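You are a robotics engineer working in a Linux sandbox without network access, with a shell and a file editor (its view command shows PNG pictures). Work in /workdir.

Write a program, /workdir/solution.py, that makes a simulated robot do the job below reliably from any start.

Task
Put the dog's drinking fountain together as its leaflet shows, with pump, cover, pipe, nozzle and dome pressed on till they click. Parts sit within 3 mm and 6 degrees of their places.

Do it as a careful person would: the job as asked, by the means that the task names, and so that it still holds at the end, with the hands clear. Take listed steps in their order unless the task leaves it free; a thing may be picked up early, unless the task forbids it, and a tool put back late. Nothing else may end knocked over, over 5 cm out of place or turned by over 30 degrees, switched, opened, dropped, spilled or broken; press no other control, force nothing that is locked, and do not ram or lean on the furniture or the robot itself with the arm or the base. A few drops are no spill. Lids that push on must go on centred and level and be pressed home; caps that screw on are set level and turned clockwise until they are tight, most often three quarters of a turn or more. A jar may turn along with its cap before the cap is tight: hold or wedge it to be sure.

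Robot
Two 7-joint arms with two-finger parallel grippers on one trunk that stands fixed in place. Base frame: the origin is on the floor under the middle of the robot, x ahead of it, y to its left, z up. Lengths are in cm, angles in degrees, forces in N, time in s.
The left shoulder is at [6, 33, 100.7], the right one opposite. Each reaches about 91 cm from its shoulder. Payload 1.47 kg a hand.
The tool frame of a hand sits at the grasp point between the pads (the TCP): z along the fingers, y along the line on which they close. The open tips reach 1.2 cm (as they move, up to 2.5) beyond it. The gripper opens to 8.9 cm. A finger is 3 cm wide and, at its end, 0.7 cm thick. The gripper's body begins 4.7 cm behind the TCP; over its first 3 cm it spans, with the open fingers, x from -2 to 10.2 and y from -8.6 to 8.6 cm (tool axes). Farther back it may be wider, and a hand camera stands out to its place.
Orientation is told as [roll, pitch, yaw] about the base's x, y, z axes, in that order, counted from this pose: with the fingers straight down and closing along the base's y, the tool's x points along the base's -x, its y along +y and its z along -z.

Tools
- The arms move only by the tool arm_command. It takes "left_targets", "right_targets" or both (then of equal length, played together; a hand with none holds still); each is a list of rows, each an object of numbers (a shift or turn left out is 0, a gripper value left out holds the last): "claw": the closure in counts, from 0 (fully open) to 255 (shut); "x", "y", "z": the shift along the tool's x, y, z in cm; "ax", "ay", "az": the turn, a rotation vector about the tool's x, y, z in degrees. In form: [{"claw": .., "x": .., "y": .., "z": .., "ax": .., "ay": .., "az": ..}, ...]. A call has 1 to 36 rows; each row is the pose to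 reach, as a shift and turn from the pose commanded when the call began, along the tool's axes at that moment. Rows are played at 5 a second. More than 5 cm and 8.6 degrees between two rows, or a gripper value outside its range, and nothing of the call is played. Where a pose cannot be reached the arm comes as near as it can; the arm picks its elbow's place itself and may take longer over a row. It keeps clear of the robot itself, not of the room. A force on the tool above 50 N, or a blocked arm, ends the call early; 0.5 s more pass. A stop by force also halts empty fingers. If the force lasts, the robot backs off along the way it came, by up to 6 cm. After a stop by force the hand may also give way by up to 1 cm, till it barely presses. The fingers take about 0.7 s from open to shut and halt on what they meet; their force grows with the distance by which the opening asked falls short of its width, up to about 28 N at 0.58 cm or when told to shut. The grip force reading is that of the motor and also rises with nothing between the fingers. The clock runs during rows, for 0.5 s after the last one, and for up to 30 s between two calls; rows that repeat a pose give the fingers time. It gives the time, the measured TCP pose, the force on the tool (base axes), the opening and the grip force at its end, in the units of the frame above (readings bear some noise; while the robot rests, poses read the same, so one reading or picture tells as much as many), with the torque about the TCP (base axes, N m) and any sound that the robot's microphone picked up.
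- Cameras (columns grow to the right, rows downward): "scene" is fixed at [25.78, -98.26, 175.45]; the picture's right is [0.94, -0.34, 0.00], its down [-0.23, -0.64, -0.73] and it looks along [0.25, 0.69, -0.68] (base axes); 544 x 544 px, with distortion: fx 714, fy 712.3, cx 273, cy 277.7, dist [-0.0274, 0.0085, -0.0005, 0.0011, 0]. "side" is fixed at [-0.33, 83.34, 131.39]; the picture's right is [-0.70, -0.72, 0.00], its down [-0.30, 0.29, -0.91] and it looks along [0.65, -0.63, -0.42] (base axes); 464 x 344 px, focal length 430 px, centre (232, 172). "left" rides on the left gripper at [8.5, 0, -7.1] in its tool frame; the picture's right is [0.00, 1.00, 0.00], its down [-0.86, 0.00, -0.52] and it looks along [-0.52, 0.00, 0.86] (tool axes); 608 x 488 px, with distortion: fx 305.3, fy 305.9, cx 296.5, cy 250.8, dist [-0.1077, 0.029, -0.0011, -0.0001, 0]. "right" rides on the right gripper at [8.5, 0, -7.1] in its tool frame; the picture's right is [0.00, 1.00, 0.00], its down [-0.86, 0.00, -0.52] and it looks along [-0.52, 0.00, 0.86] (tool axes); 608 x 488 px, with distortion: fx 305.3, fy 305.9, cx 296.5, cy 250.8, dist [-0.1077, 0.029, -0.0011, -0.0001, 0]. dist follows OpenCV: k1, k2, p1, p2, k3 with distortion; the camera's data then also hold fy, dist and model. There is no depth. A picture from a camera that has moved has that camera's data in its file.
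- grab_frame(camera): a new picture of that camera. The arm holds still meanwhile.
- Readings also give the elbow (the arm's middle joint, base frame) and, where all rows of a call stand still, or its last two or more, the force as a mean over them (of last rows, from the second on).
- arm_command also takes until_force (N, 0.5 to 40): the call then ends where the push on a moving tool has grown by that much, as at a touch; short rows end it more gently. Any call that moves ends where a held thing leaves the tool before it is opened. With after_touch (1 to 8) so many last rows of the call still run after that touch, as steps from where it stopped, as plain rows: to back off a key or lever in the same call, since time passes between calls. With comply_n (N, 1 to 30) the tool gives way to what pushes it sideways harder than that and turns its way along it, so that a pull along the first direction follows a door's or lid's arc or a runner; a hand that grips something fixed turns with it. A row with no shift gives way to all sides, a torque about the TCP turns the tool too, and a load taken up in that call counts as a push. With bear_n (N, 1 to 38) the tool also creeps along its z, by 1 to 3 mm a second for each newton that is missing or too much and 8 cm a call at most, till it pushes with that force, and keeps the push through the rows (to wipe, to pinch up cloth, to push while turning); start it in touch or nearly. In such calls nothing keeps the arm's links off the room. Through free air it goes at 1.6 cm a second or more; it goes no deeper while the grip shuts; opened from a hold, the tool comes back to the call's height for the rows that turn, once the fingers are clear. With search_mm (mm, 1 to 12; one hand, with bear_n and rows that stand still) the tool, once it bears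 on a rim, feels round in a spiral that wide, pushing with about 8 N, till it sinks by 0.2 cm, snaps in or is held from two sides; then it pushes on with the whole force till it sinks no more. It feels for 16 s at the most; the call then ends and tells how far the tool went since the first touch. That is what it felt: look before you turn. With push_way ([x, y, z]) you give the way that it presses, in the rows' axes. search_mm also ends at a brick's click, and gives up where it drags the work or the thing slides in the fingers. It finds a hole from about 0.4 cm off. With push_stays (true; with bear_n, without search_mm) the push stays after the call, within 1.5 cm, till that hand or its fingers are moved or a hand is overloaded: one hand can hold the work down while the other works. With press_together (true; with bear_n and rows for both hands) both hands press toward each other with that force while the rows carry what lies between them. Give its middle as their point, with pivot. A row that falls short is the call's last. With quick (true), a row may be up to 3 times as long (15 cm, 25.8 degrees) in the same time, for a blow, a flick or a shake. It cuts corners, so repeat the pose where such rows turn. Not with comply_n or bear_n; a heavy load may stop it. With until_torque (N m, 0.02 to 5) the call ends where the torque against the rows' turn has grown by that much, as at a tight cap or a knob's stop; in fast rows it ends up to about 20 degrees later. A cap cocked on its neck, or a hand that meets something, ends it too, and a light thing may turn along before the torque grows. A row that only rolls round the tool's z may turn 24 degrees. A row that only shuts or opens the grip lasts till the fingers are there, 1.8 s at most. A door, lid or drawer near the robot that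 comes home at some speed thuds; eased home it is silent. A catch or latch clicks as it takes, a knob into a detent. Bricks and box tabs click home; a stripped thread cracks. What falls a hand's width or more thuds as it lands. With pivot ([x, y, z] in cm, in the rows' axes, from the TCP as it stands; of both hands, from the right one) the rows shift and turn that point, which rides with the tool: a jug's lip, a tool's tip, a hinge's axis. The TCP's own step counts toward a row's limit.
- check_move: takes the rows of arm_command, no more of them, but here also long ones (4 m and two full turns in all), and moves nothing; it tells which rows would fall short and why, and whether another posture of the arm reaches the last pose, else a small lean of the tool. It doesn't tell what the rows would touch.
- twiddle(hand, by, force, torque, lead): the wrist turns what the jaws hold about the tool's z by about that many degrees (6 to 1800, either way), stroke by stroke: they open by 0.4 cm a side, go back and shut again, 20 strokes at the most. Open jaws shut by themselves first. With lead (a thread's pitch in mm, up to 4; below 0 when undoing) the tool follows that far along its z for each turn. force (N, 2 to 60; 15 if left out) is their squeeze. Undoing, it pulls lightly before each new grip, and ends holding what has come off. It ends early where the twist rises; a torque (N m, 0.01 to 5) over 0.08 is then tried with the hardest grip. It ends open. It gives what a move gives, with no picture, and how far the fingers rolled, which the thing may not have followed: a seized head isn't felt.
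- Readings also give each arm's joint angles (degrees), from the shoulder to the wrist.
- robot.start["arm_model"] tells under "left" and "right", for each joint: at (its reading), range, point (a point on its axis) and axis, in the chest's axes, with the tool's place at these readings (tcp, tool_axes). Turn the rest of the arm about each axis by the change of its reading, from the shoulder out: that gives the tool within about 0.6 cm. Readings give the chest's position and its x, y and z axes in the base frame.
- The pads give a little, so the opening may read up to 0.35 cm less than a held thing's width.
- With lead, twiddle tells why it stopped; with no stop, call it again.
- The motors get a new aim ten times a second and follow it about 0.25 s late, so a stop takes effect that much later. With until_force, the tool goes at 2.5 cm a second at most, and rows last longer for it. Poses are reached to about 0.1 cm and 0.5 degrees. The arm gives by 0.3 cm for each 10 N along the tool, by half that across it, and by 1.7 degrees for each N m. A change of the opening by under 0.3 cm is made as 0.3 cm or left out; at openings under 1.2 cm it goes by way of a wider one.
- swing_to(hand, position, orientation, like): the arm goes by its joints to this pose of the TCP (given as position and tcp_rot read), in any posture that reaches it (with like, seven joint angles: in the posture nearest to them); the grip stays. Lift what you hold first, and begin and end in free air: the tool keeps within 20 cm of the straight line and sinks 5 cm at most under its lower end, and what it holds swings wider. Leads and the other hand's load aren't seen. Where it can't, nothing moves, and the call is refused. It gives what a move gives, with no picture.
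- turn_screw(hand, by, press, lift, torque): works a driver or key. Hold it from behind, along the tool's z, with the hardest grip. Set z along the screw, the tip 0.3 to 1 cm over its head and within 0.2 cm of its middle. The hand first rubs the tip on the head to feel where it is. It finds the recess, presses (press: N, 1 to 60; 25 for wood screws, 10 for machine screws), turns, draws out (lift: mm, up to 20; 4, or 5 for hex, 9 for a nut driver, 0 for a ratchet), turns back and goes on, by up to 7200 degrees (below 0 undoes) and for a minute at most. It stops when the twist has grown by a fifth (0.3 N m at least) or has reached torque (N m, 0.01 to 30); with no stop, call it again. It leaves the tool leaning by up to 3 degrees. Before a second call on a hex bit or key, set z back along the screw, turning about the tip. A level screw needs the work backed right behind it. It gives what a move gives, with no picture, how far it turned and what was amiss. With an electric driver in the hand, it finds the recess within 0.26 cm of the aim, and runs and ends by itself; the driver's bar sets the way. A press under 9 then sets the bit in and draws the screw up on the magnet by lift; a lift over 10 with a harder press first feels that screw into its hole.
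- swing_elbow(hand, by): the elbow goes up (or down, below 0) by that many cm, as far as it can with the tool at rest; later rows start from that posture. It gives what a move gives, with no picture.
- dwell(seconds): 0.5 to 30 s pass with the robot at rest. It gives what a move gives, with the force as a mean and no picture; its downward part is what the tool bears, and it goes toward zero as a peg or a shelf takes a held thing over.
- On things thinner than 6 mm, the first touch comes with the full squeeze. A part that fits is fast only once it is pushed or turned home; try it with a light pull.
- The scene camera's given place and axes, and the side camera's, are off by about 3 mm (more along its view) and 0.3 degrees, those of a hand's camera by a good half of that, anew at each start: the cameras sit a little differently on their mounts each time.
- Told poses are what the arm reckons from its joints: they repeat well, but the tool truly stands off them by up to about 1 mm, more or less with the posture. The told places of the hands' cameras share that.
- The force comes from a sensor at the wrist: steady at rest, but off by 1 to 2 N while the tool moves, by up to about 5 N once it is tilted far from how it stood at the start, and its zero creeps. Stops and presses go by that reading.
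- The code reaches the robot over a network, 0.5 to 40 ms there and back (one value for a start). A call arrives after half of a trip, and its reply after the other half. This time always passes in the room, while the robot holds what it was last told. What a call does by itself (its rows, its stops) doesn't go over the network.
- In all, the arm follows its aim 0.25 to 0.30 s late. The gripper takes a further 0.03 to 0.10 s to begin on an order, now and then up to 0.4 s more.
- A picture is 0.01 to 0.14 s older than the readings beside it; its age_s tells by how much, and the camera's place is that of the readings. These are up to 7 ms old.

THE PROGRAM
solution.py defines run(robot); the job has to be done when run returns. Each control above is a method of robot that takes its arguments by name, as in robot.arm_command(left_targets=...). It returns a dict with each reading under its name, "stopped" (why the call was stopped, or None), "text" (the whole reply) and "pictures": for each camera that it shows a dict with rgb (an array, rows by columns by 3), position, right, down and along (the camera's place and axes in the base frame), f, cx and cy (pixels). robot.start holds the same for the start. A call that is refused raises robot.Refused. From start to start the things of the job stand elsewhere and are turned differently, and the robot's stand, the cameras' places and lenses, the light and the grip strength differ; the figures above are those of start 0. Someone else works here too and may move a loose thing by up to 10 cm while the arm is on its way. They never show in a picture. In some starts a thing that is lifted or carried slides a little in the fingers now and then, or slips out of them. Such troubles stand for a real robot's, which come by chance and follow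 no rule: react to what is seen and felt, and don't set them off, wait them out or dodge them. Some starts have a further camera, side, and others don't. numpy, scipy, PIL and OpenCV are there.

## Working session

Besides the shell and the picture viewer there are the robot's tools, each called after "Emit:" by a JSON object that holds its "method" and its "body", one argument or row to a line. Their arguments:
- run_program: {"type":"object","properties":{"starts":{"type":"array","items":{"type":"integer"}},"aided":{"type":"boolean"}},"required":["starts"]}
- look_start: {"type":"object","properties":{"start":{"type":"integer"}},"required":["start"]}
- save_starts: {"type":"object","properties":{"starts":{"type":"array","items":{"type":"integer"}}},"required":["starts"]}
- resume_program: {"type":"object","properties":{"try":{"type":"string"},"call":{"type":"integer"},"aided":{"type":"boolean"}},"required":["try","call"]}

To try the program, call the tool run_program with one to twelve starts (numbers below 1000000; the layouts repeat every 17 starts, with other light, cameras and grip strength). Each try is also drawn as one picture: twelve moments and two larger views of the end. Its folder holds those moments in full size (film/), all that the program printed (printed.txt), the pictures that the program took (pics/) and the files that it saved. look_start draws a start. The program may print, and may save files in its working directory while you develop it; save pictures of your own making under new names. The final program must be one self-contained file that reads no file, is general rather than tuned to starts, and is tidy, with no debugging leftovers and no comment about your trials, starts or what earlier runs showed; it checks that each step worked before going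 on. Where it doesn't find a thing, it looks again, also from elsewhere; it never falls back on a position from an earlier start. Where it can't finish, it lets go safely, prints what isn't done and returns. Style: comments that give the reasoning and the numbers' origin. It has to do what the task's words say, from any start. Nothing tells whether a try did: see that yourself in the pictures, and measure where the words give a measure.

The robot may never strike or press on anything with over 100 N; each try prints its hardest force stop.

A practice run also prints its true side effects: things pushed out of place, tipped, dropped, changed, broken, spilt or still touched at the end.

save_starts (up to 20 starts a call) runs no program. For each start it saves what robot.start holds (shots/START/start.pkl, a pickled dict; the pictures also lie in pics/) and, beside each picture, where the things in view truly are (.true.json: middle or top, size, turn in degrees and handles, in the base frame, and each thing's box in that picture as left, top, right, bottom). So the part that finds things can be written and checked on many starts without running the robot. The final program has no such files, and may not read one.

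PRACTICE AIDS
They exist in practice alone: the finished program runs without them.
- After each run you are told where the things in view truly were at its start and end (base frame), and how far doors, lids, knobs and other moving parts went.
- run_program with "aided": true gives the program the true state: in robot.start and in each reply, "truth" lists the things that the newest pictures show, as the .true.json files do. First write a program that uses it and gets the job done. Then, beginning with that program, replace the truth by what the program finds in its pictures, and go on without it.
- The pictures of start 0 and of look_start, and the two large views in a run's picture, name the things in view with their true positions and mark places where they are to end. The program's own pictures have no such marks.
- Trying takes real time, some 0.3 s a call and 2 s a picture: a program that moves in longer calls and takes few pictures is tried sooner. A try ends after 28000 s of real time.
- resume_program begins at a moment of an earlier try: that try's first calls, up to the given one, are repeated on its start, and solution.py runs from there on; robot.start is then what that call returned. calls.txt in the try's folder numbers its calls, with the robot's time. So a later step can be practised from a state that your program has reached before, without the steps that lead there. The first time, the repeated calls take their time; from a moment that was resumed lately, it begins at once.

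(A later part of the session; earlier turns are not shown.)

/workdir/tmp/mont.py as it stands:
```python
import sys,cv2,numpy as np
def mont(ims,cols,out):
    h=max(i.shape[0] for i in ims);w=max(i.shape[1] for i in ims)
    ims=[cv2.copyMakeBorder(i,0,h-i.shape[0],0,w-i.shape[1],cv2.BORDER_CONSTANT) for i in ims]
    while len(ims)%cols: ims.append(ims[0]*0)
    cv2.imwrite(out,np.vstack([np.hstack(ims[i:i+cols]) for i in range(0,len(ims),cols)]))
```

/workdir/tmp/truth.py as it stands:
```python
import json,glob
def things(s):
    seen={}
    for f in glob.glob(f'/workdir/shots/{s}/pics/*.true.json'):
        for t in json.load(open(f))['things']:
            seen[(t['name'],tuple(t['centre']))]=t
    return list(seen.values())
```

```bash
cd /workdir; cat src/c_vision.py; cat tmp/z_dev.py; cat tmp/z_mini.py; cat tmp/z_res.py tmp/z_bench.py tmp/mkres.py; cat tmp/sub.py
```

```text
# ---------------------------------------------------------------------------------------------
# Pictures, and the fitting of a known shape to their edges.
# ---------------------------------------------------------------------------------------------

class Picture:
    """A hand camera's picture. `mount` corrects the camera's told place, in the tool frame."""

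    def __init__(self, data, tool, opening, mount):
        self.tool, self.opening = tool, opening
        self.rgb = data["rgb"].astype(np.float32)
        self.eye = np.array(data["position"]) + tool[:3, :3] @ mount
        self.axes = np.array([data["right"], data["down"], data["along"]])
        self.focal = np.array([data["f"], data.get("fy", data["f"])])
        self.centre = np.array([data["cx"], data["cy"]])
        self.distortion = np.array(data.get("dist", np.zeros(5)), float)
        self.size = np.array(self.rgb.shape[1::-1])
        self.hand, self.open_view = [], np.ones(self.size[::-1], np.float32)
        for body, pose in hand_bodies(opening)[:-1]:
            self.add_to_hand(body, tool @ pose)
        # The camera squeezes bright tones; undone, a paint keeps its colour in light and in shade.
        smooth = cv2.GaussianBlur(self.rgb, (0, 0), 0.8)
        self.linear = smooth / (1 - smooth / 400) + 10
        # The square root evens out the edges of black and of white parts.
        self.tones = cv2.GaussianBlur(np.sqrt(self.rgb + 4), (0, 0), 0.6)
        self.fields, self.colours = {}, {}
        self.spare = np.ones_like(self.open_view)   # 0 where a known thing accounts for the picture

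    def add_to_hand(self, body, pose):
        self.hand.append((body, pose))
        self.open_view *= 1 - cv2.dilate(self.silhouette(body, pose), np.ones((11, 11), np.uint8))

    def project(self, points):
        seen = (points - self.eye) @ self.axes.T
        # Points far outside the view are kept outside it, where the lens model would fold them back.
        x, y = np.moveaxis(np.clip(seen[..., :2] / np.maximum(seen[..., 2:], 0.1), -1.6, 1.6), -1, 0)
        k1, k2, p1, p2, k3 = self.distortion
        r = x * x + y * y
        gain = 1 + r * (k1 + r * (k2 + r * k3))
        return np.stack([x * gain + 2 * p1 * x * y + p2 * (r + 2 * x * x),
                         y * gain + 2 * p2 * x * y + p1 * (r + 2 * y * y)], -1) * self.focal + self.centre

    def at_height(self, pixels, height):
        """Where the sight lines of pixels come down to a height."""
        lens = np.array([[self.focal[0], 0, self.centre[0]], [0, self.focal[1], self.centre[1]], [0, 0, 1]])
        flat = cv2.undistortPoints(np.array(pixels, float).reshape(-1, 1, 2), lens, self.distortion)[:, 0]
        ways = np.c_[flat, np.ones(len(flat))] @ self.axes
        return self.eye + ways * (height - self.eye[2]) / np.minimum(ways[:, 2:], -0.05)

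    @staticmethod
    def sample(image, pixels):
        """The image between its pixels, and 0 outside it. OpenCV wants the places as a picture too."""
        count = pixels.size // 2
        grid = np.zeros((count // 256 + 1, 256, 2), np.float32)
        grid.reshape(-1, 2)[:count] = pixels.reshape(-1, 2)
        values = cv2.remap(image, grid, None, cv2.INTER_LINEAR).reshape((-1,) + image.shape[2:])
        return values[:count].reshape(pixels.shape[:-1] + image.shape[2:])

    def shows(self, points, others=()):
        """Which points lie in the frame and are hidden neither by the hand nor by other bodies."""
        pixels = self.project(points)
        shown = ((pixels > 3) & (pixels < self.size - 4)).all(1)
        near_hand = self.sample(self.open_view, pixels) < 0.5
        for bodies, doubtful in ((self.hand, near_hand), (others, True)):
            for body, pose in bodies:
                chosen, back = shown & doubtful, inverse(pose)
                shown[chosen] = ~body.hides(carry(back, points[chosen]), carry(back, self.eye))
        return shown

    def sort_colours(self, table_colour):
        """Marks each pixel's paint. Taken against the table's colour, light and camera drop out."""
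        red, green, blue = np.moveaxis(np.log(self.linear / table_colour), 2, 0)
        light, red, blue = (red + green + blue) / 3, red - green, blue - green
        # The table is a warm beige, so white, grey and black things all come out bluish.
        grey = (red > -0.3) & (red < 0.02) & (blue > 0.085) & (blue < 0.48)
        self.colours = {name: mask * self.open_view for name, mask in {
            "table": (red > -0.07) & (red < 0.13) & (blue > -0.22) & (blue < 0.085) & (light > -1.6),
            "pale": grey & (light > -1.0) | (self.rgb > 240).all(2),
            "black": grey & (light < -0.8) | (light < -2.0),
            "blue": (red < -0.22) & (blue > 0.4),
            "teal": (red < -0.5) & (blue > 0.05) & (blue < 0.47),
            "green": (red < -0.3) & (blue < -0.15),
            "yellow": (red > -0.1) & (red < 0.3) & (blue < -0.3),
            "orange": (red > 0.27) & (blue < -0.05)}.items()}

    def silhouette(self, body, pose):
        """The pixels that a body covers, with its hollows filled."""
        mask = np.zeros(self.size[::-1], np.uint8)
        for solid in body.solids:
            points = carry(pose, solid.ridges[:, 0])
            ahead = points[(points - self.eye) @ self.axes[2] > 2]
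            if len(ahead):
                cv2.fillConvexPoly(mask, cv2.convexHull(self.project(ahead).round().astype(np.int32)), 1)
        return mask

    def edge_field(self, blur):
        """Edge strength (0 to 1) times the doubled edge direction, so that mere texture averages out."""
        if blur not in self.fields:
            du, dv = (cv2.Sobel(self.tones, -1, *order) / 8 for order in ((1, 0), (0, 1)))
            doubled = np.dstack([(du * du - dv * dv).sum(2), (2 * du * dv).sum(2)])
            strength = np.sqrt(length(doubled))
            # 0.35 a pixel is about three times the grain.
            doubled *= (1 / (strength * (strength + 0.35) + 1e-6))[..., None]
            self.fields[blur] = cv2.GaussianBlur(doubled, (0, 0), blur)
        return self.fields[blur]


class Sight:
    """The edges of a body at a pose that one picture can show."""

    def __init__(self, picture, body, pose, others=()):
        self.picture = picture
        points, directions, contour = body.edges(carry(inverse(pose), picture.eye))
        in_sight = ~body.hides(points, carry(inverse(pose), picture.eye))
        shown = in_sight.copy()
        shown[in_sight] = picture.shows(carry(pose, points[in_sight]), others)
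        self.share = shown.sum() / max(in_sight.sum(), 1)
        self.points, self.directions = points[shown], directions[shown]
        # A crease between two lit faces of one colour may show faintly or not at all.
        self.weights = np.where(contour[shown], 1.0, 0.5)

    def placed(self, pose):
        """The points, and for each the step in space that is one pixel across its edge."""
        points = carry(pose, self.points)
        ways = points - self.picture.eye
        across = unit(np.cross(self.directions @ pose[:3, :3].T, ways))
        pixels = self.picture.project(points)
        normals = (self.picture.project(points + 0.01 * across) - pixels) / 0.01
        return points, across / length(normals)[:, None], pixels, unit(normals)

    def match(self, pose, shifts, blur):
        """For each shift of the body, how well the picture's spare edges run along its edges."""
        if len(self.points) == 0:
            return np.zeros(len(shifts))
        points, _, _, normals = self.placed(pose)
        u, v = normals.T
        pixels = self.picture.project(points + shifts[:, None])
        found = self.picture.sample(self.picture.edge_field(blur) * self.picture.spare[..., None], pixels)
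        return (found * np.stack([u * u - v * v, 2 * u * v], 1)).sum(2) @ self.weights / self.weights.sum()

    def misses(self, pose, span):
        """For each point: how many pixels across lies the picture's edge, and how clear is it."""
        points, steps, pixels, normals = self.placed(pose)
        offsets = np.arange(-span - 1, span + 1.1, 0.5)
        tones = self.picture.sample(self.picture.tones, pixels[:, None] + offsets[:, None] * normals[:, None])
        slopes, offsets = length(tones[:, 2:] - tones[:, :-2]), offsets[1:-1]
        peaks = (slopes[:, 1:-1] >= slopes[:, :-2]) & (slopes[:, 1:-1] > slopes[:, 2:])
        best = 1 + np.argmax(peaks * np.sqrt(slopes[:, 1:-1]) * np.exp(-(offsets[1:-1] / span) ** 2), 1)
        rows = np.arange(len(best))
        before, peak, after = (slopes[rows, best + k] for k in (-1, 0, 1))
        misses = offsets[best] + np.clip(0.25 * (after - before) / np.maximum(2 * peak - before - after, 1e-6), -1, 1)
        return points, steps, misses, self.weights * peaks[rows, best - 1] * peak ** 2 / (peak ** 2 + 0.5 ** 2)


def align(bodies, pictures, shifts, others=(), blur=1.5):
    """The one among many shifts that lays the bodies' edges best on those of the pictures."""
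    sights = [(Sight(picture, *bodies[k], [*bodies[:k], *bodies[k + 1:], *others]), bodies[k][1])
              for picture in pictures for k in range(len(bodies))]
    scores = sum(sight.match(pose, shifts, blur) * len(sight.points) for sight, pose in sights)
    return shift(*shifts[np.argmax(scores - 1e-6 * length(shifts))])


def refine(bodies, pictures, freedom, others=(), spans=(5, 3, 2), axes=np.eye(3)):
    """The common motion that lays the bodies' edges on those of the pictures (Gauss-Newton).

    `freedom` is how far they are expected to be off: three shifts and three turns about `axes`.
    """
    motion, moved = np.eye(4), np.zeros(6)
    stiffness = 1 / np.maximum(freedom, 1e-3) ** 2
    for span in spans:
        placed = [(body, motion @ pose) for body, pose in bodies]
        sights = [(Sight(picture, *placed[k], [*placed[:k], *placed[k + 1:], *others]), bodies[k][1])
                  for picture in pictures for k in range(len(bodies))]
        for _ in range(4):
            middle = carry(motion @ bodies[0][1], bodies[0][0].middle)
            normal, pull = np.diag(stiffness), -stiffness * moved
            for sight, pose in sights:
                if len(sight.points) < 8:
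                    continue
                points, steps, misses, weights = sight.misses(motion @ pose, span)
                rates = steps / (steps * steps).sum(1, keepdims=True)
                rates = np.c_[rates @ axes, np.radians(np.cross(points - middle, rates)) @ axes]
                # Neighbouring points err alike: a sight counts as 100 measurements at most, of 1 pixel each.
                weights *= min(1, 100 / len(points)) / (1 + (2 * misses / span) ** 2) ** 2
                normal += rates.T * weights @ rates
                pull += rates.T * weights @ misses
            step = np.linalg.solve(normal, pull)
            moved += step
            motion = shift(*(middle + axes @ step[:3])) @ turn(axes @ step[3:]) @ shift(*-middle) @ motion
    return motion


def table_colour(pictures, level):
    """The commonest colour of the level in front of the robot, as one camera renders it."""
    points = np.mgrid[45:85:0.7, -60:60:0.7, level:level + 1].reshape(3, -1).T
    samples = np.log(np.concatenate([p.sample(p.linear, p.project(points[p.shows(points)])) for p in pictures]))
    hues = samples - samples[:, 1:2]
    alike = np.ones(len(hues), bool)
    for _ in range(4):
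        alike = length(hues - np.median(hues[alike], 0)) < 0.07
    return np.exp(np.median(hues[alike], 0) + np.median(samples[alike, 1]))


def mount_error(picture):
    """How far the camera sits from its told place, from where its picture shows the open pads."""
    pads, picture.hand = picture.hand[:2], picture.hand[2:]
    rough = align(pads, [picture], lattice(0.6, 0.08, X, Y, Z))
    fine = refine([(body, rough @ pose) for body, pose in pads], [picture], [0.3] * 3 + [0] * 3, spans=(3, 2))
    picture.hand = pads + picture.hand
    return -place_of(fine @ rough) @ picture.tool[:3, :3]


# ---- dev hooks
import pickle, time, traceback, builtins
LOG=open('log.txt','w')
def print(*a):
    builtins.print(*a,file=LOG,flush=True)
    if str(a[0]).startswith(('The ','Not ','Trace','{')): builtins.print(*a)
np.set_printoptions(precision=2, suppress=True, linewidth=200)
NAME={'fountain basin':BASIN,'peg stand':STAND,'pump':PUMP,'impeller':IMPELLER,'pump cover':COVER,'foam sleeve':FOAM,'riser pipe':PIPE,'slotted tower':TOWER,'filter holder':HOLDER,'charcoal filter':FILTER,'steel drinking plate':PLATE,'nozzle':NOZZLE,'splash dome':DOME}
DEV=dict(n=0,log=[],job=None,truth=[])
def err(th):
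    c=[t for t in DEV['truth'] if NAME.get(t['name']) is th.kind]
    if not c: return '?'
    m=th.middle if th.kind is not STAND else carry(th.pose,np.array([0,0,1.9]))
    t=min(c,key=lambda t:length(np.array(t['centre'])-m)); ax=turn(Z*t['yaw'])@turn(Y*t['tilt'])
    return f"e{m-t['centre']} a{angle_between(ax[:3,2],th.axis):.1f}"+(f" y{wrap(bearing(th.pose[:3,0])-t['yaw'],180):.1f}" if th.kind.repeat>=180 else '')
def show(p): return f"{place_of(p)} tilt{angle_between(p[:3,2],-Z):.0f} az{bearing(p[:3,0]):.0f}"
def hook(owner,name,after):
    f=owner[name] if isinstance(owner,dict) else getattr(owner,name)
    def g(*a,**k):
        t0=time.process_time(); r=f(*a,**k); s=after(r,*a,**k); dt=time.process_time()-t0
        if s: print(s+(f' cpu{dt:.0f}' if dt>2 else ''))
        return r
    owner.__setitem__(name,g) if isinstance(owner,dict) else setattr(owner,name,g)
def _pic(r,arm):
    DEV['n']+=1; DEV['truth']=arm.link.readings.get('truth') or []; j=DEV['job']; pk=lambda ts:[(t.kind.name,t.pose.copy()) for t in ts]
    DEV['log'].append(dict(n=DEV['n'],side=arm.side,tool=arm.pose,w=arm.opening,mount=arm.mount,tab=arm.table_colour,level=j.scene.level,stack=pk(j.scene.stack),loose=pk(j.scene.loose),load=pk([arm.load] if arm.load else []),truth=DEV['truth']))
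    DEV['tool']=arm.pose
    return f" pic{DEV['n']} {arm.side} t{arm.link.readings['t']:.0f} {show(arm.pose)} w{arm.opening}"
hook(Arm,'picture',_pic)
def _play(r,arm,rows,**k):
    o=arm.link.readings; h=o.pop('heard',None)
    if h or (r and 'as much as' not in r): return f"  !! t{o['t']:.0f} {arm.side} heard={h} stopped={r} {show(arm.pose)} w{arm.opening}"
hook(Arm,'play',_play)
_bear=Arm.bear
def _b(s,*a,**k):
    DEV['b0']=s.pose; DEV['f0']=s.read('ft_force'); DEV['bent']=np.zeros(3)
    try: return _bear(s,*a,**k)
    finally: DEV['b0']=None
Arm.bear=_b
def _n(r,arm,rows,**k):
    if DEV.get('b0') is not None:
        DEV['bent']=DEV['bent']+DEV['b0'][:3,:3]@[rows[-1].get(c,0) for c in 'xyz']
        return f"     nudge d{place_of(arm.pose)-place_of(DEV['b0'])} r{gap(arm.pose,DEV['b0'])[1]:.1f} F{(arm.read('ft_force')-DEV['f0']).round(1)} c{DEV['bent']}"+(f" {k.get('bear_n')}" if k else '')
hook(Arm,'play',_n)
hook(Arm,'sink',lambda r,arm,p:f"   sink free={r} off{place_of(arm.pose)-place_of(p)}")
hook(Arm,'lower',lambda r,arm,p:f"   lower free={r} off{place_of(arm.pose)-place_of(p)} q{arm.read('joint angles').round()}")
< truncated lines 260-344 >
...       except Trouble as e: print(e)
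            print('SWING',arm.side,q,arm.read('joint angles'),round(s.link.readings['t']-t,1),s.link.readings['stopped'])
Job.leave=_l
ATTEMPTS=2

import base64,zlib
STATES=pickle.loads(zlib.decompress(base64.b64decode(b'eJztnXucFMWdwGecZRcVnBhF9E6ZxXgGvIQAQVHE6ZGFiOxJCC+DBnGBgVkY2GEfElDowQXWPUf5JIwElbgGUBFzp0ENwcBME4NoNC5GfMQk7qBGgngw6AmzOkxf16Pf3dXP0fC5/v3R011d/e3fVFf96lfV1VXJivv2VPt9QJalB1wXWZDj91M94tHbovF06ryFLQsSSwbNmNXQGB20oCXeXF/X2Fi3JJ2qbJpVF69rTK9Np3rAONzv7OYliSgIOW3Olen2u9rSE9MDagMp/8j0+PHjx7GcwE2trzk9s6bn9rU9hu1rnxhJr+bipXo0NdfNmp+eDu49s66pfmE6Fkj1mtEYndWwsKm5sWVWMweOVaaqFs5GGqxN1/pWpWv8M9PoPv7aitqK1elYT/ndY73U926vSR4CB+xR6oY6evG2sUMyTzDfmHDJ/YvClw16c1mobULk1Udv+tmvxg4JF3G8lT+/bMJ3l9SH59/8m8vX31ygXvmABfEzfcb+4QYuPPMRjnfLvA9Cr3B/ykeUPJXm1FidTlUkuKRLx/rE+oI/E7tA/ldCnKLPvRU/tPTXh6kplaM4XbooXtFHNzVBRdeh8OxOHI9X9NxrJ4eBops3XfrqXZm6zNKXn5s5ZX+ToOjz+8atHvqUaUV71i9IROPxaCNRWb1Ufe2JDXeQUvXX85beSErVgcN/9fH68yaZVfYMkKrVsxpuM1D3tzppy2eC+3HaZhRpy2eCjThtb1ek7b8DdaeaVTfKFbaGhqYozPu959THm6ON1bGG+GwD7YfMKHw4Z91H2fmPP0s//eqB7IgdN/yw/q1F4e0bJs9/u8eUyE9ROOXH8S66+popwzNLwmOapi69Z39NpH7esW/d/14o/Pl7X/Qf8QM6vBNrn6+svXyf+Sx8ZlNzNBqvTsTrmqNEfUuYv+lnpQ3pJeldL1x3+NC6Z2dmDp197ZgYMzEycHDlU2ctTV/D85ePeXztrReMC//pyLlLvnPLVcwtl8L44Y2/3wrCMzzvR1d/McyCvqcnonOrOWOzcDZR27e2DF3yyjVbqV4f3Zm5+rOj2U8OXPxJv5cnhb9ffWJF/+axkQoUTiUeR/Gu3bR+6srrE+HTto2sbFv73ciUH32w8vjKRIZJr79k64IJ4QNY2z6/WzjfgrbBWbG6xlkNdfFqlDGIOn/nrQv7/bb1p9Q5858b9HjpaPb+lvufmbTz8symMY+998K7EyLd82A49Z843phi5SUbBjVl/rE7/NpZb41hLtlx2rTzhzWF3xnwfOPrgwZn/oF1PjZos4UcEZtK0vHK9x/87gf93qB+Ehi3P3j5EWogM/qNP9fNyLTPPfh574f+I7IShWdrcby7M5FX9myeF05FMt8a/PQVzNrEOZeMnbww/MCHj/d665yx4YNYx8O/GH2RhXTt3RRvaG6Ozq5ublhskKpr8R2OfH36wG9ueXTX4vqbPvvwjpXhR5eu+pdtU74f+Xj4/qc3P/boNX58h0fmfXAw8eOrwk900N0nB14ZWdII42d2zt0LwjPrMG8P9d72TvMan9FY38QZhkR9glzMeDVK02Ibl93IXDO2pbvmHXZC+KnErFsTt46NxJ5b+M3aG5ldXViNz2+dccmDuxdn2FGFMb2mD4scX9djNBc/0/fNW0B4mI+3Zv9NzwR2mTcLcxrqFlQ3xaOcH2FK38zIi0sdg7ft+ubFid7r24Zmvtav17G3a2sjf3l3fG7D4G1C8n7vNxWBa9vGZF5aQeVvemoUM3VIE4gfZoIwPMzH+8WT/a2YhYrZDQvIivIXnLtnXf9Hb5xyzZtzDm38yYXXZarPu31X/5enRjZOnt17yi1Tdn2BE+y6USOOvbFiZuberYt3j/BfHrl4PIwfHjIahodP4nijNs60omjlwoalS+NkVY8f/92moYeS1MkRK1vrN+/PXnnTvnsPXn+EYu7+0/Sm4LhIKtn90oxnE9Q3br4qOWTcEeqZUeseqdy8n6odvmpqy4ExkeXTep31GHs0e8XoZVtffHgStX7a9qqNT99JDb19ZP7tv5pVNZqqmFnXqKHpDetXrYKOWssQqZt4h4ab2D5q/Sry3TzxxBNPPPHEE0888cQTTzzxxBNPPPHEE0888cSTL1tCTLnIdL5MYD9bKBM5wBbLRK5iS2UiB1nWHVCAZdgq9Mz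84PVOPuSMzPHwXhWLJA8COSlyZE5tyVMMsnLRewxBlmJJUuLIIdnlIa1ojJqsGU8qXAQK3QDTNTXJqclkjTnpQGRKAGheoVGazJJpfFjUvkKjNJklC8cl18hdLEtLydpP3BVy1i0ykpLBeY1M/ZWST5aNDK8sG/nkl0E+6pG7Dc6Xj6xRV37l5GOukpmykaXnXCWXhHqcdTmdi8gtcItc8Im7tCQJnJNzYkCeLZgna/hRCjIjOiAHpKZTRVaaVRNkwbl6nzf3B7TI+Sr5sSE5KZIPwqoVBGmRcwH5sRVyJ1aOa09okBmf/NiQ7JORsyx0uCgZuQtuVyjuZEgOsG387hpEZrTJIYvkUpB7cHJyEvqrqtSgFR6NEblIiRZCRs4rwCVed/7YkEyL2mGyD5JzanKnJXJBUuOhJ1hCZIYm62xYW3VLvKFO4ZIQx5fHs07+QrKPyMDJDALN5UorvTGrZBo1E6q4C+Vg6+QTKp1zPtB8Q8Y1L5Y7R+S9AtlHM34MCLBB5+Tn4ZZB0ZTNS6FFZIeMLEMSRQu5SUaJqhkNFin5nSyQ8SltMlWwSj4ojUog56msDTK6phCAapVAZ0RJRVYmhpXUYEJFWlA9p1G4LZJFSaLaGbkzKrOhEgvkKqRXEeVkxj0y126H5AKKkAs5JQsW6STLk+FhQVkGbZMBCZGRW1FSeBcqMSyDfIUCjCYiY1fIMRnnpoKf38/jZHjeKRlLDvCg0cnh8+9rRZOqZJIM61NEplGIW62JVpYn862gglY0G+QQjAw2vPumMhQ2yTRPLvJ5Qmnp7ZJZnlwQ/G/9ePbIeaHsdbhIBgL6iCXkkm4ht9RXAMpjXjgNvQ+uMljjApmVkWE91s17IS6QaX7vU7w5qB3RZDqL3p3okEO3+oTcbzBPVhdh0SE3KIQG5CQ+Erujdgt7Bl2BZHKJd7LEmlk0njxZp0uQTC7wbya0yAbFm0zmrLJfQulipXlMu6vcJJnhzTGidMjI0P7p603Oz62wPchToA2SlLggMUXI5CB6bcKiogwxEvIa++QCoKJWNyho0NZ3uEMG16EMDIoyLHTukGFJRo+wG9OlZJBCNsnwA1ZkgoBysDM45AoZlgrcSghhdcWzTsgw7+I6uhXtSIuHAzLMFvgh5VA5l5I1u8rNkVEdh47z2AV1hxyC2yxCVrlIxsWvQxrfJTLa69Ij61SAXy2ZPmXJ8vhukmVZQEmWdjO5S9Z3OpyQQRuoQLE6QiyDtKCaJhkYWdFRt0Em60zbIksF+zLSXAfI+m8ozJIZ3KWoJNvLG9Kear5/TknWFyJZfLVW5HvO3SKDQ2jxC7zr6RI57+N7MwAkC/fcIReCbBHlV+BzdSrJopNumSwKCDuhJJN7OMyRYTlHWbdDDO1UR7RMLgobKbnLBXK3oLgUl3WBjHIBPCGxIm6QkbnrKBu5S0Emizlyp7jVaQvbJXdINHeXnIXbT08pMg23+lbeNhnXVEajeWyQi2UjF6Rk2k0yrqCNxmM5IEN1s26Sj0nJrup8KpIPYLL6jEemy0A2yfTIrpBNGiY7ZVAdwS2yzisDJ2R8qBwehE76XSAn1THgqA4bZEWdohwshQMVQ0Xs1LCMUj0W9HEWFeMu3CK3cYkkfzPrFjnEqS1/huY8GRr+CD5STpkPYIyC/H62yAUV+SSrGtdvzq9DQaLrrCLDm9ohh+BWdPdVZQXeVJ7PrZBFOaCMAG8qHx5hjqy0FCrfsQts5MMjzJF1Xi4qJC8rKlbagwTJgk3BBtnoTT+qz4s2yIZv+hFL1sNmskWvESYV9ETlg0VM9kKEWGJzEPehyAqQyZ4T8D8J3Rmt9smg0BGG3ATskxla8eRlgt9byAu9WXIQjWfRloITsk89CFAUfuRza9nIss4wV8g5h2TdPmyW+acl6w/HckpWVX6ukfUTJOmAnBTOasF9DsiS08GCanCkS2Sf6mE6IatHTIT2Ss/aJ2t/hkq7QNb+glmIyOc6mfPghCwYEt5uyGodc2Tt77mF58jbug7r5JwmWfCXeXcg6xqZxqd5d8A9ssDGZNmVJsgnCWRspmySCz6a0SUjrfGgJavkvI9KalMpkBsdkAn6FjE5iVjukUEzHr5DTMI0kb+TdUiuQuN/MJl1i+wHIy8hDrWq8m6SQ2hcDhMCEXOukQNw7DkgI59vt5tkGjVRkElqtUjWn6kBkUF01BCvcpPMIjNUBLm6aLXnRLumUpIp1Th8Z2TQpuqCcYKqbweckbtZvsnNWbukJXJWrw5E5GM8Oa9WiUwG1b0pMsyatHky/NxRf7aUAOznQGSQgwxTUSAXoBYk8m6BzEXzmyejh50jkFeI5IIVMhq+YZJcVLYJSOQs4uuSq6Rk1ec7BDKuIkjkJCs6Gcj6myGX8LNOmiQrv67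UncuixD8RXTAg0/ovbnTJDP9EXCaXfEJbh5galP6rEO10LvlEMkMgc/Wf7jh2bXJeQs6RyEH9bjFtss8kmTOeuv1WmuSSWXKR0DfhjMxq9MubJ+vbOi5CXr+Zr0lGgQETZDzAVku08zMM9ZsgE0SbjJQuBxklNO02OST4RXTZyFTZyMGykavKRva7TKZEz9ZPJJO/ATUm58pGZspC9rlOFuwU7Ta5INl3l5zj9wNuk0UaXTYyVTZyiODJhByR/QTvyxmZJB7ZKTlZNrIpsB2yyWktbZD1uweckk1OH2qDzJSJHDI7E6dlixTMmSRb9gpMS4AlwR3O9UqYwsEhWdaYaHWT7KMlY+WTKCjkDlnaL5Xkgwx8WPOClZRmVj/Ja7MkAFyuSXQ98cQTTzzxxBNPPPHEE0888cQTTzzxxBNPTjVJN6dnpirqGhc0pZelB6Qq4tE5zelYn1jfWt+qdOyCtvTE9IBaf22AOwi115w/fMbHqWKfZ7IrP1sy8c7le7I1Ve39+x3eSQGM9lU9U6fNGZZuvwuFBWK9xo8fPw701MJNrY+7sL2m15bWPTWDfvBgzc8D42sAa3U61aOxfm6MpEvPyq1t9YFdVNvAzU99+Pl2ats9qQnr9+/M6uuyhbvTiQm/rKFmpGr6PjEC36ml5brInQmYGlwSxE6L9YidWdNz+9oew/a1T4ykV3OA2NnTucTpMbOuqX6hhkYVtRWr0T+90uifJpe/mf3bp+xRavObj/3xH3+bn90dXrxn70PTw/Gnf3/RZe0TIt8+H4ZTvf+I4tV0PkQPfnBL+MOrr9t09qQT1JRrliaHX3prJjT37H0/fGBL5qHjgH6U2nUynn2B05f8uPMUTt2KRMuChO5f2cspevS+x26a8fvD1A//58GfPtnZRfGKnvPk9VDRYX+H4dnoPSgeryg7YuS/fJ1TdPTKwae/+s668MLZewM7Oh8RFL1g9uv/9u2nTCvas35BIhqPRxuJyuql6iPzhlxIStWXn3ty2jmEVL35D1el1p43yayyZ4BUrZ7VcJuBunmdtH3txVEwba/AaTtXkbZX3kflgbpjcNomFGk7Fag71bS6Z85pqFtQ3RSPRm+LEvXtd+TPi1ZsOUy91rXo3AvPzwnJ23fc81Df5ndgODXxQxSP1/cnxZ+9BPLC59d/su79aQ9kHmKyd0/542ZB39NBXsibzgtnNNY3RRurE/UJsrp6yfujM3cRk/flxxfW9yEk71CQvG+aTt7eTfGG5ubo7OrmhsUGGeKYjsbtiZ39pBrHFBr/62c7SmdLCptSY4uFrfec+ngzl8KxhvhsA435rNAfZQ0hS1x27y0DgMaTcFbAWSPLa3zWyxcdAmnMZ4UvUNYI8xq3D374k+47JpvVODgrVtc4q6EuXo1Ut6Xzf0+qG0jS+b/+vumq8wg6f7Suctqtz5vVeV6F3+cjqbkPqUldjEudUs3JSM1sEy51OmqGhVJnS83UmU3N0Wi8OhGvayYXt2qs5+sK68BXabfpWAe+SithPTsU1gFWaadPMalvNDYSVNKnJ6Jzq5ua6xbOJur8xteWvltZeoQasWzNbYnC0ez+HX/5ePPkReH1n7ft/vuPx0ZqUTh1dxDF+378s+AOZlamYtG2s54cPCyy+fXaSR+FZ4aTqeUHL921KPwGi3R+4A/d1fssVMOzGxaQE5e/4Md7Ln7hf4f4dj384I4NCSqS+WDBzNcOvzg1Mn91euvouaWRx7ACN1z0vfy3xzdk3tkzaflt114euW8DjB+OoPDwpzjek+9eWOg0r2jlwoalS+NkVY8f/92moYeS1MkRK1vrN+/PXnnTvnsPXn+EYu7+0/Sm4LhIKtn90oxnE9Q3br4qOWTcEeqZUeseqdy8n6odvmpqy4ExkeXTep31GHs0e8XoZVtffHgStX7a9qqNT99JDb19ZP7tv5pVNRq7R6XkDetXcUfp9lHrV5EhnnjiiSeeeOKJJ5544oknnnjiiSeeeOKJJ5544smXLSGmXGTajY8btcTvwgeZ2hIw+/2zZakq21eUQbPfmRtJgGXYKvTM0FwlIWfkgPBhNv+hcR5/GVwMwWmyJU9R+QW13mMIGqxbAaYECskuD2lFY9RkzXhSCcE5CEsiXVOTnJpM1piFc7dSwjSdOb0rNEqTWTKND4vaV+hOK2ZMFo61F7OxQ+6Cs5RJVj4pHznrFhmJ0WotppeT/JLIJ8tGhleWjWy0xJgrZM2F8/5/kfWXLy032WDZ+6+EbLQ8hzUyI9l3lyw95yq5JJ0wxNV0lk0o6pwsWfOnQEuSwDk5JwbkpdNHGpE1/CgFmREdkANS06kiK82qCbLgXL3Pm/sDWuS8Yj4YQ3JSJB/EU4smfVrknGI+GCtkPGV+Hs6hoiIrV9cyJPt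k5CwLHS5KRu6CW+X6SYbkAFgiC8kaRGa0ySGL5FJQXHQIk5PQX1WlBq3waIzIRUq0EDKyfCpz6CV0yY4NybSoHSb7IFk5WW5JsSiCIbkgqfHQEywhMkOTdTasrbol3lCncElIPSmxZbJ0HVdEBk5mEGguV1rpjVkl06iZAGaKlYOtk6XL+yKdcz7QfEPGNS+WO0fkvQLZRzN4bqdiAK+h5IiMlgdhUDRl81I5W7ElMrIMSRQt5CYZJapmNBatByC9kwUyPqVNpuSLLZggH5RGJZDzVNYGGV1TCEC1SnA1BPUs9gqVraQGEyrSguo5jcJtkSxKEq9wDt0ZldlQiQVyFdILL+7IuEcGy0GAX7zqkGI5ARtkwSKdZHkyPCyQJ8mzQAYkREZuRYkw2xwUwzLIVyjAaCIydoUck3FuggtXwH1+yUHZ6kV2yFjgMh5oQQ983miBQrN5A9aniEyjELdaE3DaPkjmW0GGCxSaJIdgZLDh3TeVobBJpnlykc8TRov/WmtbsWKmM1yb1zJZXOeyw0UyENBHLCGXrE1PryegPOaF09D74CoDnXWFLfdCiGRYj3XrrhZqnUzze5/ijc5CACbTWfTuRIccutUn5H6DebK6CIsOuUEhNCAn8ZHYHSWuLWTQFUgml3gnS6yZRePJk3W6BMnkAv9mQotsULzJZM4q+yWULlaaxwzWfSeTGd4cI0qHjAztn77e5PzcKqznBSjQBklKXJCYImRyUFiqARRliJGQ19gnFwAVtbpBQYO2vsMdMrgOZWBQlGGhc4cMSzJ6hN2YLiWDFLJJhusyIxMElIOdwSFXyLBU4FZCCKsrnnVChnkX19GtaEdaPByQYbbADymHyrmUrNlVbo6M6jh0nMcuqDvkENxmEbLKRTIufh3S+C6R0V6XHpmwgvNXR6ZPWbI8vptkWRZQkqXdTO6S9Z0OJ2TQBipQrI4QyyAtqKZJBkZWdNRtkMk607bIUsG+jDTXAbL+GwqzZAZ3KSrJ9vKGtKea759TkvWFSBZfrRX5nnO3yOAQWvwC73q6RM77+N4MAMnCPXfIhSC/ki/wuTqVZPkCoJbIooCwE0oyuYfD5CLTNMtn3Q4xtFMd0TK5KGyk5C4XyN2C4lJc1gUyygXwhMSKuEFG5q6jbOQuBZks5sid4lanLWyX3CHR3F1yFm4/PaXINNzqW3nbZFxTGY3msUEulo1ckJJpN8m4gjYaj+WADNXNukk+JiW7qvOpSD6AyeozHpkuA9kk0yO7QjZpmOyUQXUEt8g6rwyckPGhcngQOqlc6tYOOamOAUd12CAr6hTlYCkcaGXRdCES+uFrWEZj+eAcXVSMu3CL3MYlkvzNrFvkEKe2/Bma82Ro+CP4SDllPoAxCvL72SIXVOSTrGpcvzm/DgWJrrOKDG9qhxyCW9HdV5UVeFN5PrdCFuWAMgK8qXx4hDmy0lKofMcusJEPjzBH1nm5qJC8rKhYaQ8SJAs2BRtkozf9qD4v2iAbvulHLFkPm8kWvUaYVNATlQ8WMdkLEWKJzUHchyIrQCZ7TsD/JHRntNong0JHGHITsE9maMWTlwl+byEv9GbJQTSeRVsKTsg+0iqd/Mhn2XqSrpJlnWGukHMOyfqLfzL/tGT94VhOyarKzzWyfoIkHZCTwlktuM8BWXI6WFANjnSJ7FM9TCdk9YiJ0F7pWftk7c9QaRfI2l8wCxH5XCdzHpyQBUPC2w1ZrWOOrP09t/AceVvXYZ2c0yQL/jLvDmRdI9P4NO8OuEcW2Jgsu9IE+SRp6V6/E3LBRzO6ZKQ1HrRklZz3UUltKgVyowMyQd8iJicRyz0yaMbDd4hJmCbyd7IOyVVo/A8ms26R/WDkJcShVlXeTXIIjcthQiBizjVyAI49B2Tk8+12k0yjJgoySa0WyfozNSAyiI4a4lVukllkhoogVxet9pxo11RKMqUah++MDNpUXTBOUPXtgDNyN8s3uTlrl7REzpIWbA/Ati0k59UqkcmgujdFhlmTNk+Gnzvqz5YSgP0ciAxykGEqCuQC1IJE3i2QuWh+82T0sHME8gqRXLBCRsM3TJKLyjYBiZxFfF1ylZSs+nyHQMZVBImcZEUnA1l/M+QSftZJk2Tl15W6c1mU+CeiCwZkWv/FjS6Z4Z+Iy+SST2jrEFOD0n8Vop3OJZ9IZghkrv7THceuTc5LyDkSOajfLaZN9pkkc8ZTt99Kk1wySy4S+iackVmNfnnzZH1bx0XI6zfzNckoMGCCjAfYaol2foahfhNkgmiTkdLlIKOEpt0mhwS/iC4bmSobOVg2clXZyH6XyZTo2fqJZPI3oMbkXNnITFnIPtfJgp2i3SYXJPvuknP8fsBtskijy0amykYOETyZkCOyn+B9OSOTxCM7JSfLRjYFtkM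2Oa2lDbJ+94BTssnpQ22QmTKRQ2Zn4rRskYI5k2TLXoFpCbAkuMO5XglTODgkyxoTrW6SfbRkrHwSBYXcIUv7pZJ8kIEPa16wktLM6id5bZYEgMs1ia4nnnjiiSeeeOKJJ5544oknnnjiiSeeeOLJqSbp5vTM+/x+dBC7f1l6QKoiHp3TnI71ifWt9a1Kxy5oS09MD6j11wa4g73tNecPn/FxqtjnmezKz5ZMvHP5nmxNVXv/fod3UgClfVXP1GlzhqXb70JhgViv8ePHjwO9tXBT6+MubK/ptaV1T82gHzxY8/PA+BrAWp1O9Wisnxsj6dKzcmtbfWAX1TZw81Mffr6d2nZPasL6/TuzurrMG8v9V+5mJyb8soaakarp+8QIfLOWlpZB/wdftGRR')))
KINDS={k.name:k for k in NAME.values()}
def restored(robot):
    d=STATES[min(STATES,key=lambda t:abs(t-robot.start['t']))]; job=Job(robot); sc=job.scene
    sc.level=d['level']; sc.stack,sc.loose=([Thing(KINDS[k],q) for k,q in d[n]] for n in ('stack','loose'))
    sc.bare=np.unpackbits(d['bare'])[:sc.bare.size].reshape(sc.bare.shape)>0
    for a in job.arms: a.mount,a.table_colour=d['arms'][a.side]
    job.link.clicks=sum(t.kind.clicks for t in sc.stack); job.arm=max(job.arms,key=lambda a:gap(a.pose,a.home)[0])
    return job
def _run(robot): bench(restored(robot))

def tr(name): return [{k:t[k] for k in ('centre','tilt','yaw')} for t in DEV['truth'] if t['name']==name]
def aim_at(job,kind):
    arm,scene=job.arm,job.scene
    site,pose=job.place_for([job.planner.seat(kind)])
    tool=raised(pose@inverse(arm.load.pose),site.lift)
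    job.travel(arm,shift(*-heading(bearing(tool[:3,0]))*(kind.body.radius+2))@tool)
    p=arm.picture(); p.add_to_hand(kind.body,p.tool@arm.load.pose); scene.locate_stack([p])
    pose=nearest(job.planner.seat(kind).poses,pose); tool=pose@inverse(arm.load.pose)
    job.travel(arm,raised(tool,site.lift)); arm.lower(raised(tool,kind.entry+1.2))
    return tool
def line(arm,tool,tag=''):
    print(f"   {tag} off{place_of(arm.pose)-place_of(tool)} w{arm.opening} g{arm.read('grip_force')} F{arm.read('ft_force')}")
def foam_bench(job):
    scene=job.scene
    job.pick(scene.of_kind(FOAM)[0]); arm=job.arm
    tool=aim_at(job,FOAM)
    for off,h in (((0,0,0),3.6),((0.25,0,0),3.6),((0,0.25,0),3.6),((-0.3,0,0),3.6),((0,-0.3,0),3.6),((0.2,0.2,0),4.0)):
        aim=tool@shift(*off)
        arm.move(raised(aim,4.4)); arm.picture(); print('TEST',off,h,tr('foam sleeve')); line(arm,tool)
        arm.move(raised(aim,h),step=0.3); line(arm,tool)
        arm.grip(5.35); line(arm,tool); arm.picture(); print('  opened',tr('foam sleeve'))
        z=tr('foam sleeve')[0]['centre'][2]
        if z>77.5:
            arm.grip(6.3); arm.picture(); print('  wider',tr('foam sleeve'))
            arm.move(raised(tool,5.5)); arm.grip(3.9); arm.sink(raised(tool,1.3)); line(arm,tool); arm.picture(); print('  pushed',tr('foam sleeve'))
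            arm.move(raised(arm.pose,1)); z=tr('foam sleeve')[0]['centre'][2]
            if z>77.6: return
        arm.grip(6.3); arm.move(tool); arm.grip(4.9); line(arm,tool,'regrip'); arm.move(raised(tool,4.4),step=0.5); line(arm,tool,'up')
def nozzle_bench(job):
    scene=job.scene
    job.pick(scene.of_kind(NOZZLE)[0]); arm=job.arm
    tool=aim_at(job,NOZZLE); job.look(); pose=nearest(job.planner.seat(NOZZLE).poses,tool@arm.load.pose); tool=pose@inverse(arm.load.pose)
    arm.sink(tool); arm.bear(15,tool[2,3]); line(arm,tool); arm.picture(); print(tr('nozzle'),tr('riser pipe'))
    scene.stack.append(Thing(NOZZLE,pose)); job.release(); arm.picture(); print(tr('nozzle'),tr('riser pipe'))
    job.link.clicks-=1
    job.feel(carry(pose,NOZZLE.face[1]),0,1.6,46,4); job.arm.picture(); print(tr('nozzle'),tr('riser pipe'))
def bench(job): (foam_bench if job.link.readings['t']<400 else nozzle_bench)(job)
# mkres.py run npic clicks [run npic clicks ...] -> tmp/z_res.py ; state as it was at picture npic
from dev import *
import base64,zlib
out={}
a=sys.argv[1:]
for run,n,t in zip(a[::3],a[1::3],a[2::3]):
    get=replay(run); n=int(n); d=get.L[n-1]
    sc=Scene(74.0); sc.map_table([get(k)[0] for k in range(1,7)])
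    for e in get.L[6:10]:
        for k,q in e['stack']+e['loose']: sc.bare|=room_in(~cover(carry(q,KINDS[k].body.corners)))<1
    arms={e['side']:(e['mount'],e['tab']) for e in get.L[6:]}
    out[float(t)]=dict(level=d['level'],stack=d['stack'],loose=d['loose'],bare=np.packbits(sc.bare),arms=arms)
open('/workdir/tmp/z_res.py','w').write('''
import base64,zlib
STATES=pickle.loads(zlib.decompress(base64.b64decode(%r)))
KINDS={k.name:k for k in NAME.values()}
def restored(robot):
    d=STATES[min(STATES,key=lambda t:abs(t-robot.start['t']))]; job=Job(robot); sc=job.scene
    sc.level=d['level']; sc.stack,sc.loose=([Thing(KINDS[k],q) for k,q in d[n]] for n in ('stack','loose'))
    sc.bare=np.unpackbits(d['bare'])[:sc.bare.size].reshape(sc.bare.shape)>0
    for a in job.arms: a.mount,a.table_colour=d['arms'][a.side]
    job.link.clicks=sum(t.kind.clicks for t in sc.stack); job.arm=max(job.arms,key=lambda a:gap(a.pose,a.home)[0])
    return job
def _run(robot): bench(restored(robot))
''' % base64.b64encode(zlib.compress(pickle.dumps(out))))
def sub(f,a,b,n=1):
    f=f if '/' in f else __import__('glob').glob(f'/workdir/src/{f}_*.py')[0]
    s=open(f).read(); assert s.count(a)>=1,(f,a); assert n==0 or s.count(a)==1,('many',f,a); open(f,'w').write(s.replace(a,b))
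def cut(f,a,b,new):
    "replace from a up to (not including) b"
    f=f if '/' in f else __import__('glob').glob(f'/workdir/src/{f}_*.py')[0]
    s=open(f).read(); i=s.index(a); j=s.index(b,i) if b else len(s); open(f,'w').write(s[:i]+new+s[j:])
```

```bash
cd /workdir; sed -n 45,200p tmp/z_dev.py; echo ------; cat tmp/z_mini.py; echo -----; cat tmp/dev.py; ls runs | tail -30
```

```text
        return f"     nudge d{place_of(arm.pose)-place_of(DEV['b0'])} r{gap(arm.pose,DEV['b0'])[1]:.1f} F{(arm.read('ft_force')-DEV['f0']).round(1)} c{DEV['bent']}"+(f" {k.get('bear_n')}" if k else '')
hook(Arm,'play',_n)
hook(Arm,'sink',lambda r,arm,p:f"   sink free={r} off{place_of(arm.pose)-place_of(p)}")
hook(Arm,'lower',lambda r,arm,p:f"   lower free={r} off{place_of(arm.pose)-place_of(p)} q{arm.read('joint angles').round()}")
hook(Arm,'grip',lambda r,arm,w:f"   grip {w:.1f} -> {arm.opening} {arm.read('grip_force')}N F{arm.read('ft_force')}" if arm.read('grip_force')>2 and arm.opening>.5 else None)
hook(Arm,'can_reach',lambda r,arm,p,l:None if r else f"  !! cannot reach {arm.side} {show(p)}")
hook(Scene,'search',lambda r,sc,k,p:f"  search {k.name}: "+(f"{r.score:.2f} {r.middle} lean{lean_of(r):.0f} {err(r)}" if r else 'none'))
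hook(Scene,'confirm',lambda r,sc,t,p,closely=False:f"  confirm {t.kind.name} {r} {t.score:.2f} {t.middle} lean{lean_of(t):.0f} {err(t)}" if closely or not r else None)
hook(Scene,'locate_stack',lambda r,sc,p:f"  stack {r} {sc.stack[0].score:.2f} {sc.stack[0].middle} {err(sc.stack[0])} top {err(sc.stack[-1])}")
hook(globals(),'hold_in',lambda r,p,l:f"  hold {r.score:.2f} d{place_of(r.pose)-place_of(l.pose)} r{rotation_of(r.pose@inverse(l.pose))} {err(Thing(r.kind,p.tool@r.pose))}")
hook(Planner,'route',lambda r,pl,t:f"ROUTE {t.kind.name} {r[0].side} {show(r[1]@r[2])} -> {'seat' if r[3].is_seat else place_of(r[3].poses[0])}")
hook(Job,'feel',lambda r,j,*a,**k:f"  FEEL {r:.2f} clicks={j.link.clicks} t{j.link.readings['t']:.0f}")
_move=Arm.move
def _m(s,*p,**k):
    q=s.read('joint angles'); p0=s.pose
    try: return _move(s,*p,**k)
    except Trouble:
        print('  !! MOVE',s.side,len(p),'from',show(p0),q,'to',show(p[-1]),'at',show(s.pose),s.read('joint angles'),' | '.join(l for l in s.link.readings['text'].split('\n') if not l.startswith(('left_','right_','chest','truth')))[:600]); raise
Arm.move=_m
_init=Job.__init__
def _i(s,r): _init(s,r); DEV['job']=s
Job.__init__=_i
_run=run
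class Timed:
    def __init__(s,r): s.r=r; s.start=r.start; s.Refused=r.Refused; s.T={}
    def __getattr__(s,n):
        def f(**k):
            t0=time.time(); o=getattr(s.r,n)(**k); s.T[n]=round(s.T.get(n,0)+time.time()-t0,1); return o
        return f
ATTEMPTS=3
def run(robot):
    t0=time.time(); robot=Timed(robot)
    try: _run(robot)
    except Exception: print(traceback.format_exc())
    print(robot.T,'real',round(time.time()-t0),'cpu',round(time.process_time()),'mounts',[a.mount for a in DEV['job'].arms],'level',DEV['job'].scene.level)
    pickle.dump(DEV['log'],open('log.pkl','wb'))

hook(Job,'insert',lambda r,j,p,s:f"  INSERT {r} h{j.arm.pose[2,3]-(p@inverse(j.arm.load.pose))[2,3]:.2f}")
------

ORDER=(PUMP,COVER,PIPE,NOZZLE,DOME)
def tr(job,tag):
    job.arm.picture(); T={t['name']:t for t in DEV['truth']}; n=T.get('nozzle'); p=T.get('riser pipe')
    if n and p: print(f"The {tag}: noz {np.array(n['centre'])-[*p['centre'][:2],88.2]} tilt {n['tilt']} pipe z{p['centre'][2]} tilt {p['tilt']} clicks {job.link.clicks}")
def variant(job): return int(abs(job.link.robot.start['left_position'][0])*100)%4
_insert=Job.insert
def _ins(s,pose,stop):
    arm=s.arm
    if arm.load.kind is not NOZZLE: return _insert(s,pose,stop)
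    tool=pose@inverse(arm.load.pose); v=variant(s); print('The variant',v,show(tool))
    arm.move(raised(tool,1.7)); arm.sink(tool); print('  touch',place_of(arm.pose)-place_of(tool))
    arm.bear(14 if v<3 else 6,tool[2,3]+0.1); print('The inhand',place_of(arm.pose)-place_of(tool))
    if v in (0,1) and arm.pose[2,3]-tool[2,3]>0.3:
        # twist or rock under about 10 N
        p0=arm.pose; inward=-heading(arm.azimuth(p0)); c=carry(p0@arm.load.pose,0.6*Z); bend=shift(*(inward*0.25-Z)*1.0)
        spins=[Z*a for a in (0,4,8,4,0,-4,-8,-4,0)] if v==0 else [0*Z]+[heading(a)*2 for a in range(0,720,90)]+[0*Z]
        aim=p0; DEV['b0']=p0; DEV['f0']=arm.read('ft_force'); DEV['bent']=np.zeros(3)
        for sp in spins:
            last,aim=aim,bend@shift(*c)@turn(sp)@shift(*-c)@p0
            if arm.play(arm.rows(between(last,aim,0.4),last)): aim=arm.pose; break
        arm.play(arm.rows(between(aim,arm.pose,0.5),aim)); DEV['b0']=None
        print('The worked',place_of(arm.pose)-place_of(tool))
    tr(s,'in hand'); return True
Job.insert=_ins
_feel=Job.feel
def _f(s,point,opening,span,force,clicks=np.inf):
    h=_feel(s,point,opening,span,min(force,27),clicks)
    if s.scene.stack and s.scene.stack[-1].kind is NOZZLE: print('The feel',round(h,2),show(s.arm.pose)); tr(s,'pressed')
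    if force>30 and (s.link.clicks<clicks or s.scene.stack[-1].kind is DOME):
        arm=s.arm; p0=arm.pose; z0=arm.pose[2,3]-1.5
        for opt in ({},{'comply_n':1}):
            arm.move(p0); arm.sink(raised(p0,-2.5)); way=unit(-heading(arm.azimuth(p0))*0.25-Z)@arm.pose[:3,:3]
            DEV['b0']=arm.pose; DEV['f0']=arm.read('ft_force'); DEV['bent']=np.zeros(3); t=s.link.readings['t']
            try: arm.play([{'z':0}]*6,bear_n=38,push_way=[float(x) for x in way],**opt)
            except Trouble as e: print(e)
            print('   ',round(s.link.readings['t']-t,1),' | '.join(l for l in s.link.readings['text'].split('\n') if not l.startswith(('left','right','chest','truth')))[:300])
            arm.play([{'z':0}]*2); DEV['b0']=None; h2=h+arm.pose[2,3]-z0
            arm.move(p0)
            if s.scene.stack[-1].kind is not DOME: break
        if s.scene.stack[-1].kind is not DOME: h=h2; tr(s,'38 N')
    return h
Job.feel=_f
_leave=Job.leave
def _l(s):
    _leave(s)
    for arm in s.arms[variant(s)%2:][:1]:
        for like in ([150,-10,-170,120,0,70,0],[-30,10,0,120,0,70,0]):
            t=s.link.readings['t']; q=arm.read('joint angles')
            try: s.link.call('swing_to',hand=arm.side,position=arm.read('position').tolist(),orientation=arm.read('tcp_rot').tolist(),like=like)
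            except Trouble as e: print(e)
            print('SWING',arm.side,q,arm.read('joint angles'),round(s.link.readings['t']-t,1),s.link.readings['stopped'])
Job.leave=_l
ATTEMPTS=2
-----
import os; os.environ["OPENBLAS_NUM_THREADS"]="1"
import sys,glob,pickle,json,cv2,numpy as np
sys.path.insert(0,'/workdir/tmp')
from mont import mont
from truth import things
import cam
exec(''.join(open(f).read() for f in sorted(glob.glob('/workdir/src/[a-y]_*.py'))))
NAME={'fountain basin':BASIN,'peg stand':STAND,'pump':PUMP,'impeller':IMPELLER,'pump cover':COVER,'foam sleeve':FOAM,'riser pipe':PIPE,'slotted tower':TOWER,'filter holder':HOLDER,'charcoal filter':FILTER,'steel drinking plate':PLATE,'nozzle':NOZZLE,'splash dome':DOME}
def true_pose(t):
    k=NAME[t['name']]; c=np.array(t['centre'],float)
    if t['tilt']>3: R=turn(Z*t['yaw'])@turn(Y*t['tilt'])
    else: R=turn(Z*t['yaw'])
    m=k.body.middle.copy()
    if k is STAND: m[2]=1.9
    P=shift(*c)@R@shift(*-m)
    if t['tilt']<=3: P[2,3]=t['foot_top_z'][0]
    return P
def tool_of(p):
    A=np.array([p['right'],p['down'],p['along']]); L=np.array([[0,1,0],[-.855,0,-.519],[-.519,0,.855]])
    R=Rotation.from_matrix(A.T@L).as_matrix(); T=np.eye(4); T[:3,:3]=R; T[:3,3]=np.array(p['position'])-R@[8.5,0,-7.1]; return T
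def fpic(f,w=8.88,mount=np.zeros(3)):
    p=cam.load(f); return Picture(p,tool_of(p),w,mount)
def spic(d,mount=np.zeros(3)):
    T=np.eye(4); T[:3,:3]=d['R']; T[:3,3]=d['P']; return Picture(d['pic'],T,d['w'],mount)
def draw(pic,items,k=1,crop=None,others=(),gamma=1):
    im=cv2.resize((255*(pic.rgb[:,:,::-1]/255)**gamma).astype(np.uint8),None,fx=k,fy=k,interpolation=cv2.INTER_CUBIC)
    for body,pose in items:
        s=Sight(pic,body,pose,others)
        for (u,v),w in zip(pic.project(carry(pose,s.points)),s.weights):
            cv2.circle(im,(int((u+.5)*k*16-8),int((v+.5)*k*16-8)),12,(0,0,255) if w==1 else (255,0,255),-1,cv2.LINE_AA,4)
    if crop is not None:
        c,r=crop; u,v=((pic.project(c)+.5)*k).astype(int); im=cv2.copyMakeBorder(im,r,r,r,r,cv2.BORDER_CONSTANT); u=min(max(u,0),im.shape[1]-2*r); v=min(max(v,0),im.shape[0]-2*r); im=im[v:v+2*r,u:u+2*r].copy()
    return im
np.set_printoptions(precision=2,suppress=True,linewidth=170)
KINDS={k.name:k for k in NAME.values()}
def replay(run):
    "get(n) -> (picture, scene, load, truth) for a dev run"
    L=pickle.load(open(f'/workdir/runs/{run}/log.pkl','rb')); F=[f for f in sorted(glob.glob(f'/workdir/runs/{run}/pics/*.png'),key=lambda f:int(os.path.basename(f).split('_')[0])) if not os.path.basename(f).startswith('000')]
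    assert len(F)==len(L),(len(F),len(L))
    cal={}
    for h,o in (('left',0),('right',3)):
        ps=[Picture(cam.load(F[k]),L[k]['tool'],L[k]['w'],np.zeros(3)) for k in range(o,o+3)]
        cal[h]=np.median([mount_error(p) for p in ps],0),table_colour(ps,74)
    def get(n):
        d=L[n-1]; p=Picture(cam.load(F[n-1]),d['tool'],d['w'],cal[d['side']][0]); p.sort_colours(cal[d['side']][1])
        sc=Scene(d['level']); mk=lambda l:[Thing(KINDS[k],q.copy()) for k,q in l]; sc.stack,sc.loose=mk(d['stack']),mk(d['loose'])
        return p,sc,(mk(d['load']) or [None])[0],d['truth']
    get.L=L
    return get
013_start3
013_start5
013_start8
014_start3
015_start3
016_start3
017_start18
017_start19
017_start21
017_start23
017_start24
017_start26
017_start27
017_start28
017_start29
017_start30
017_start31
017_start32
018_start0
018_start1
018_start10
018_start15
018_start16
018_start2
018_start26
018_start3
018_start30
018_start5
018_start7
018_start8
```

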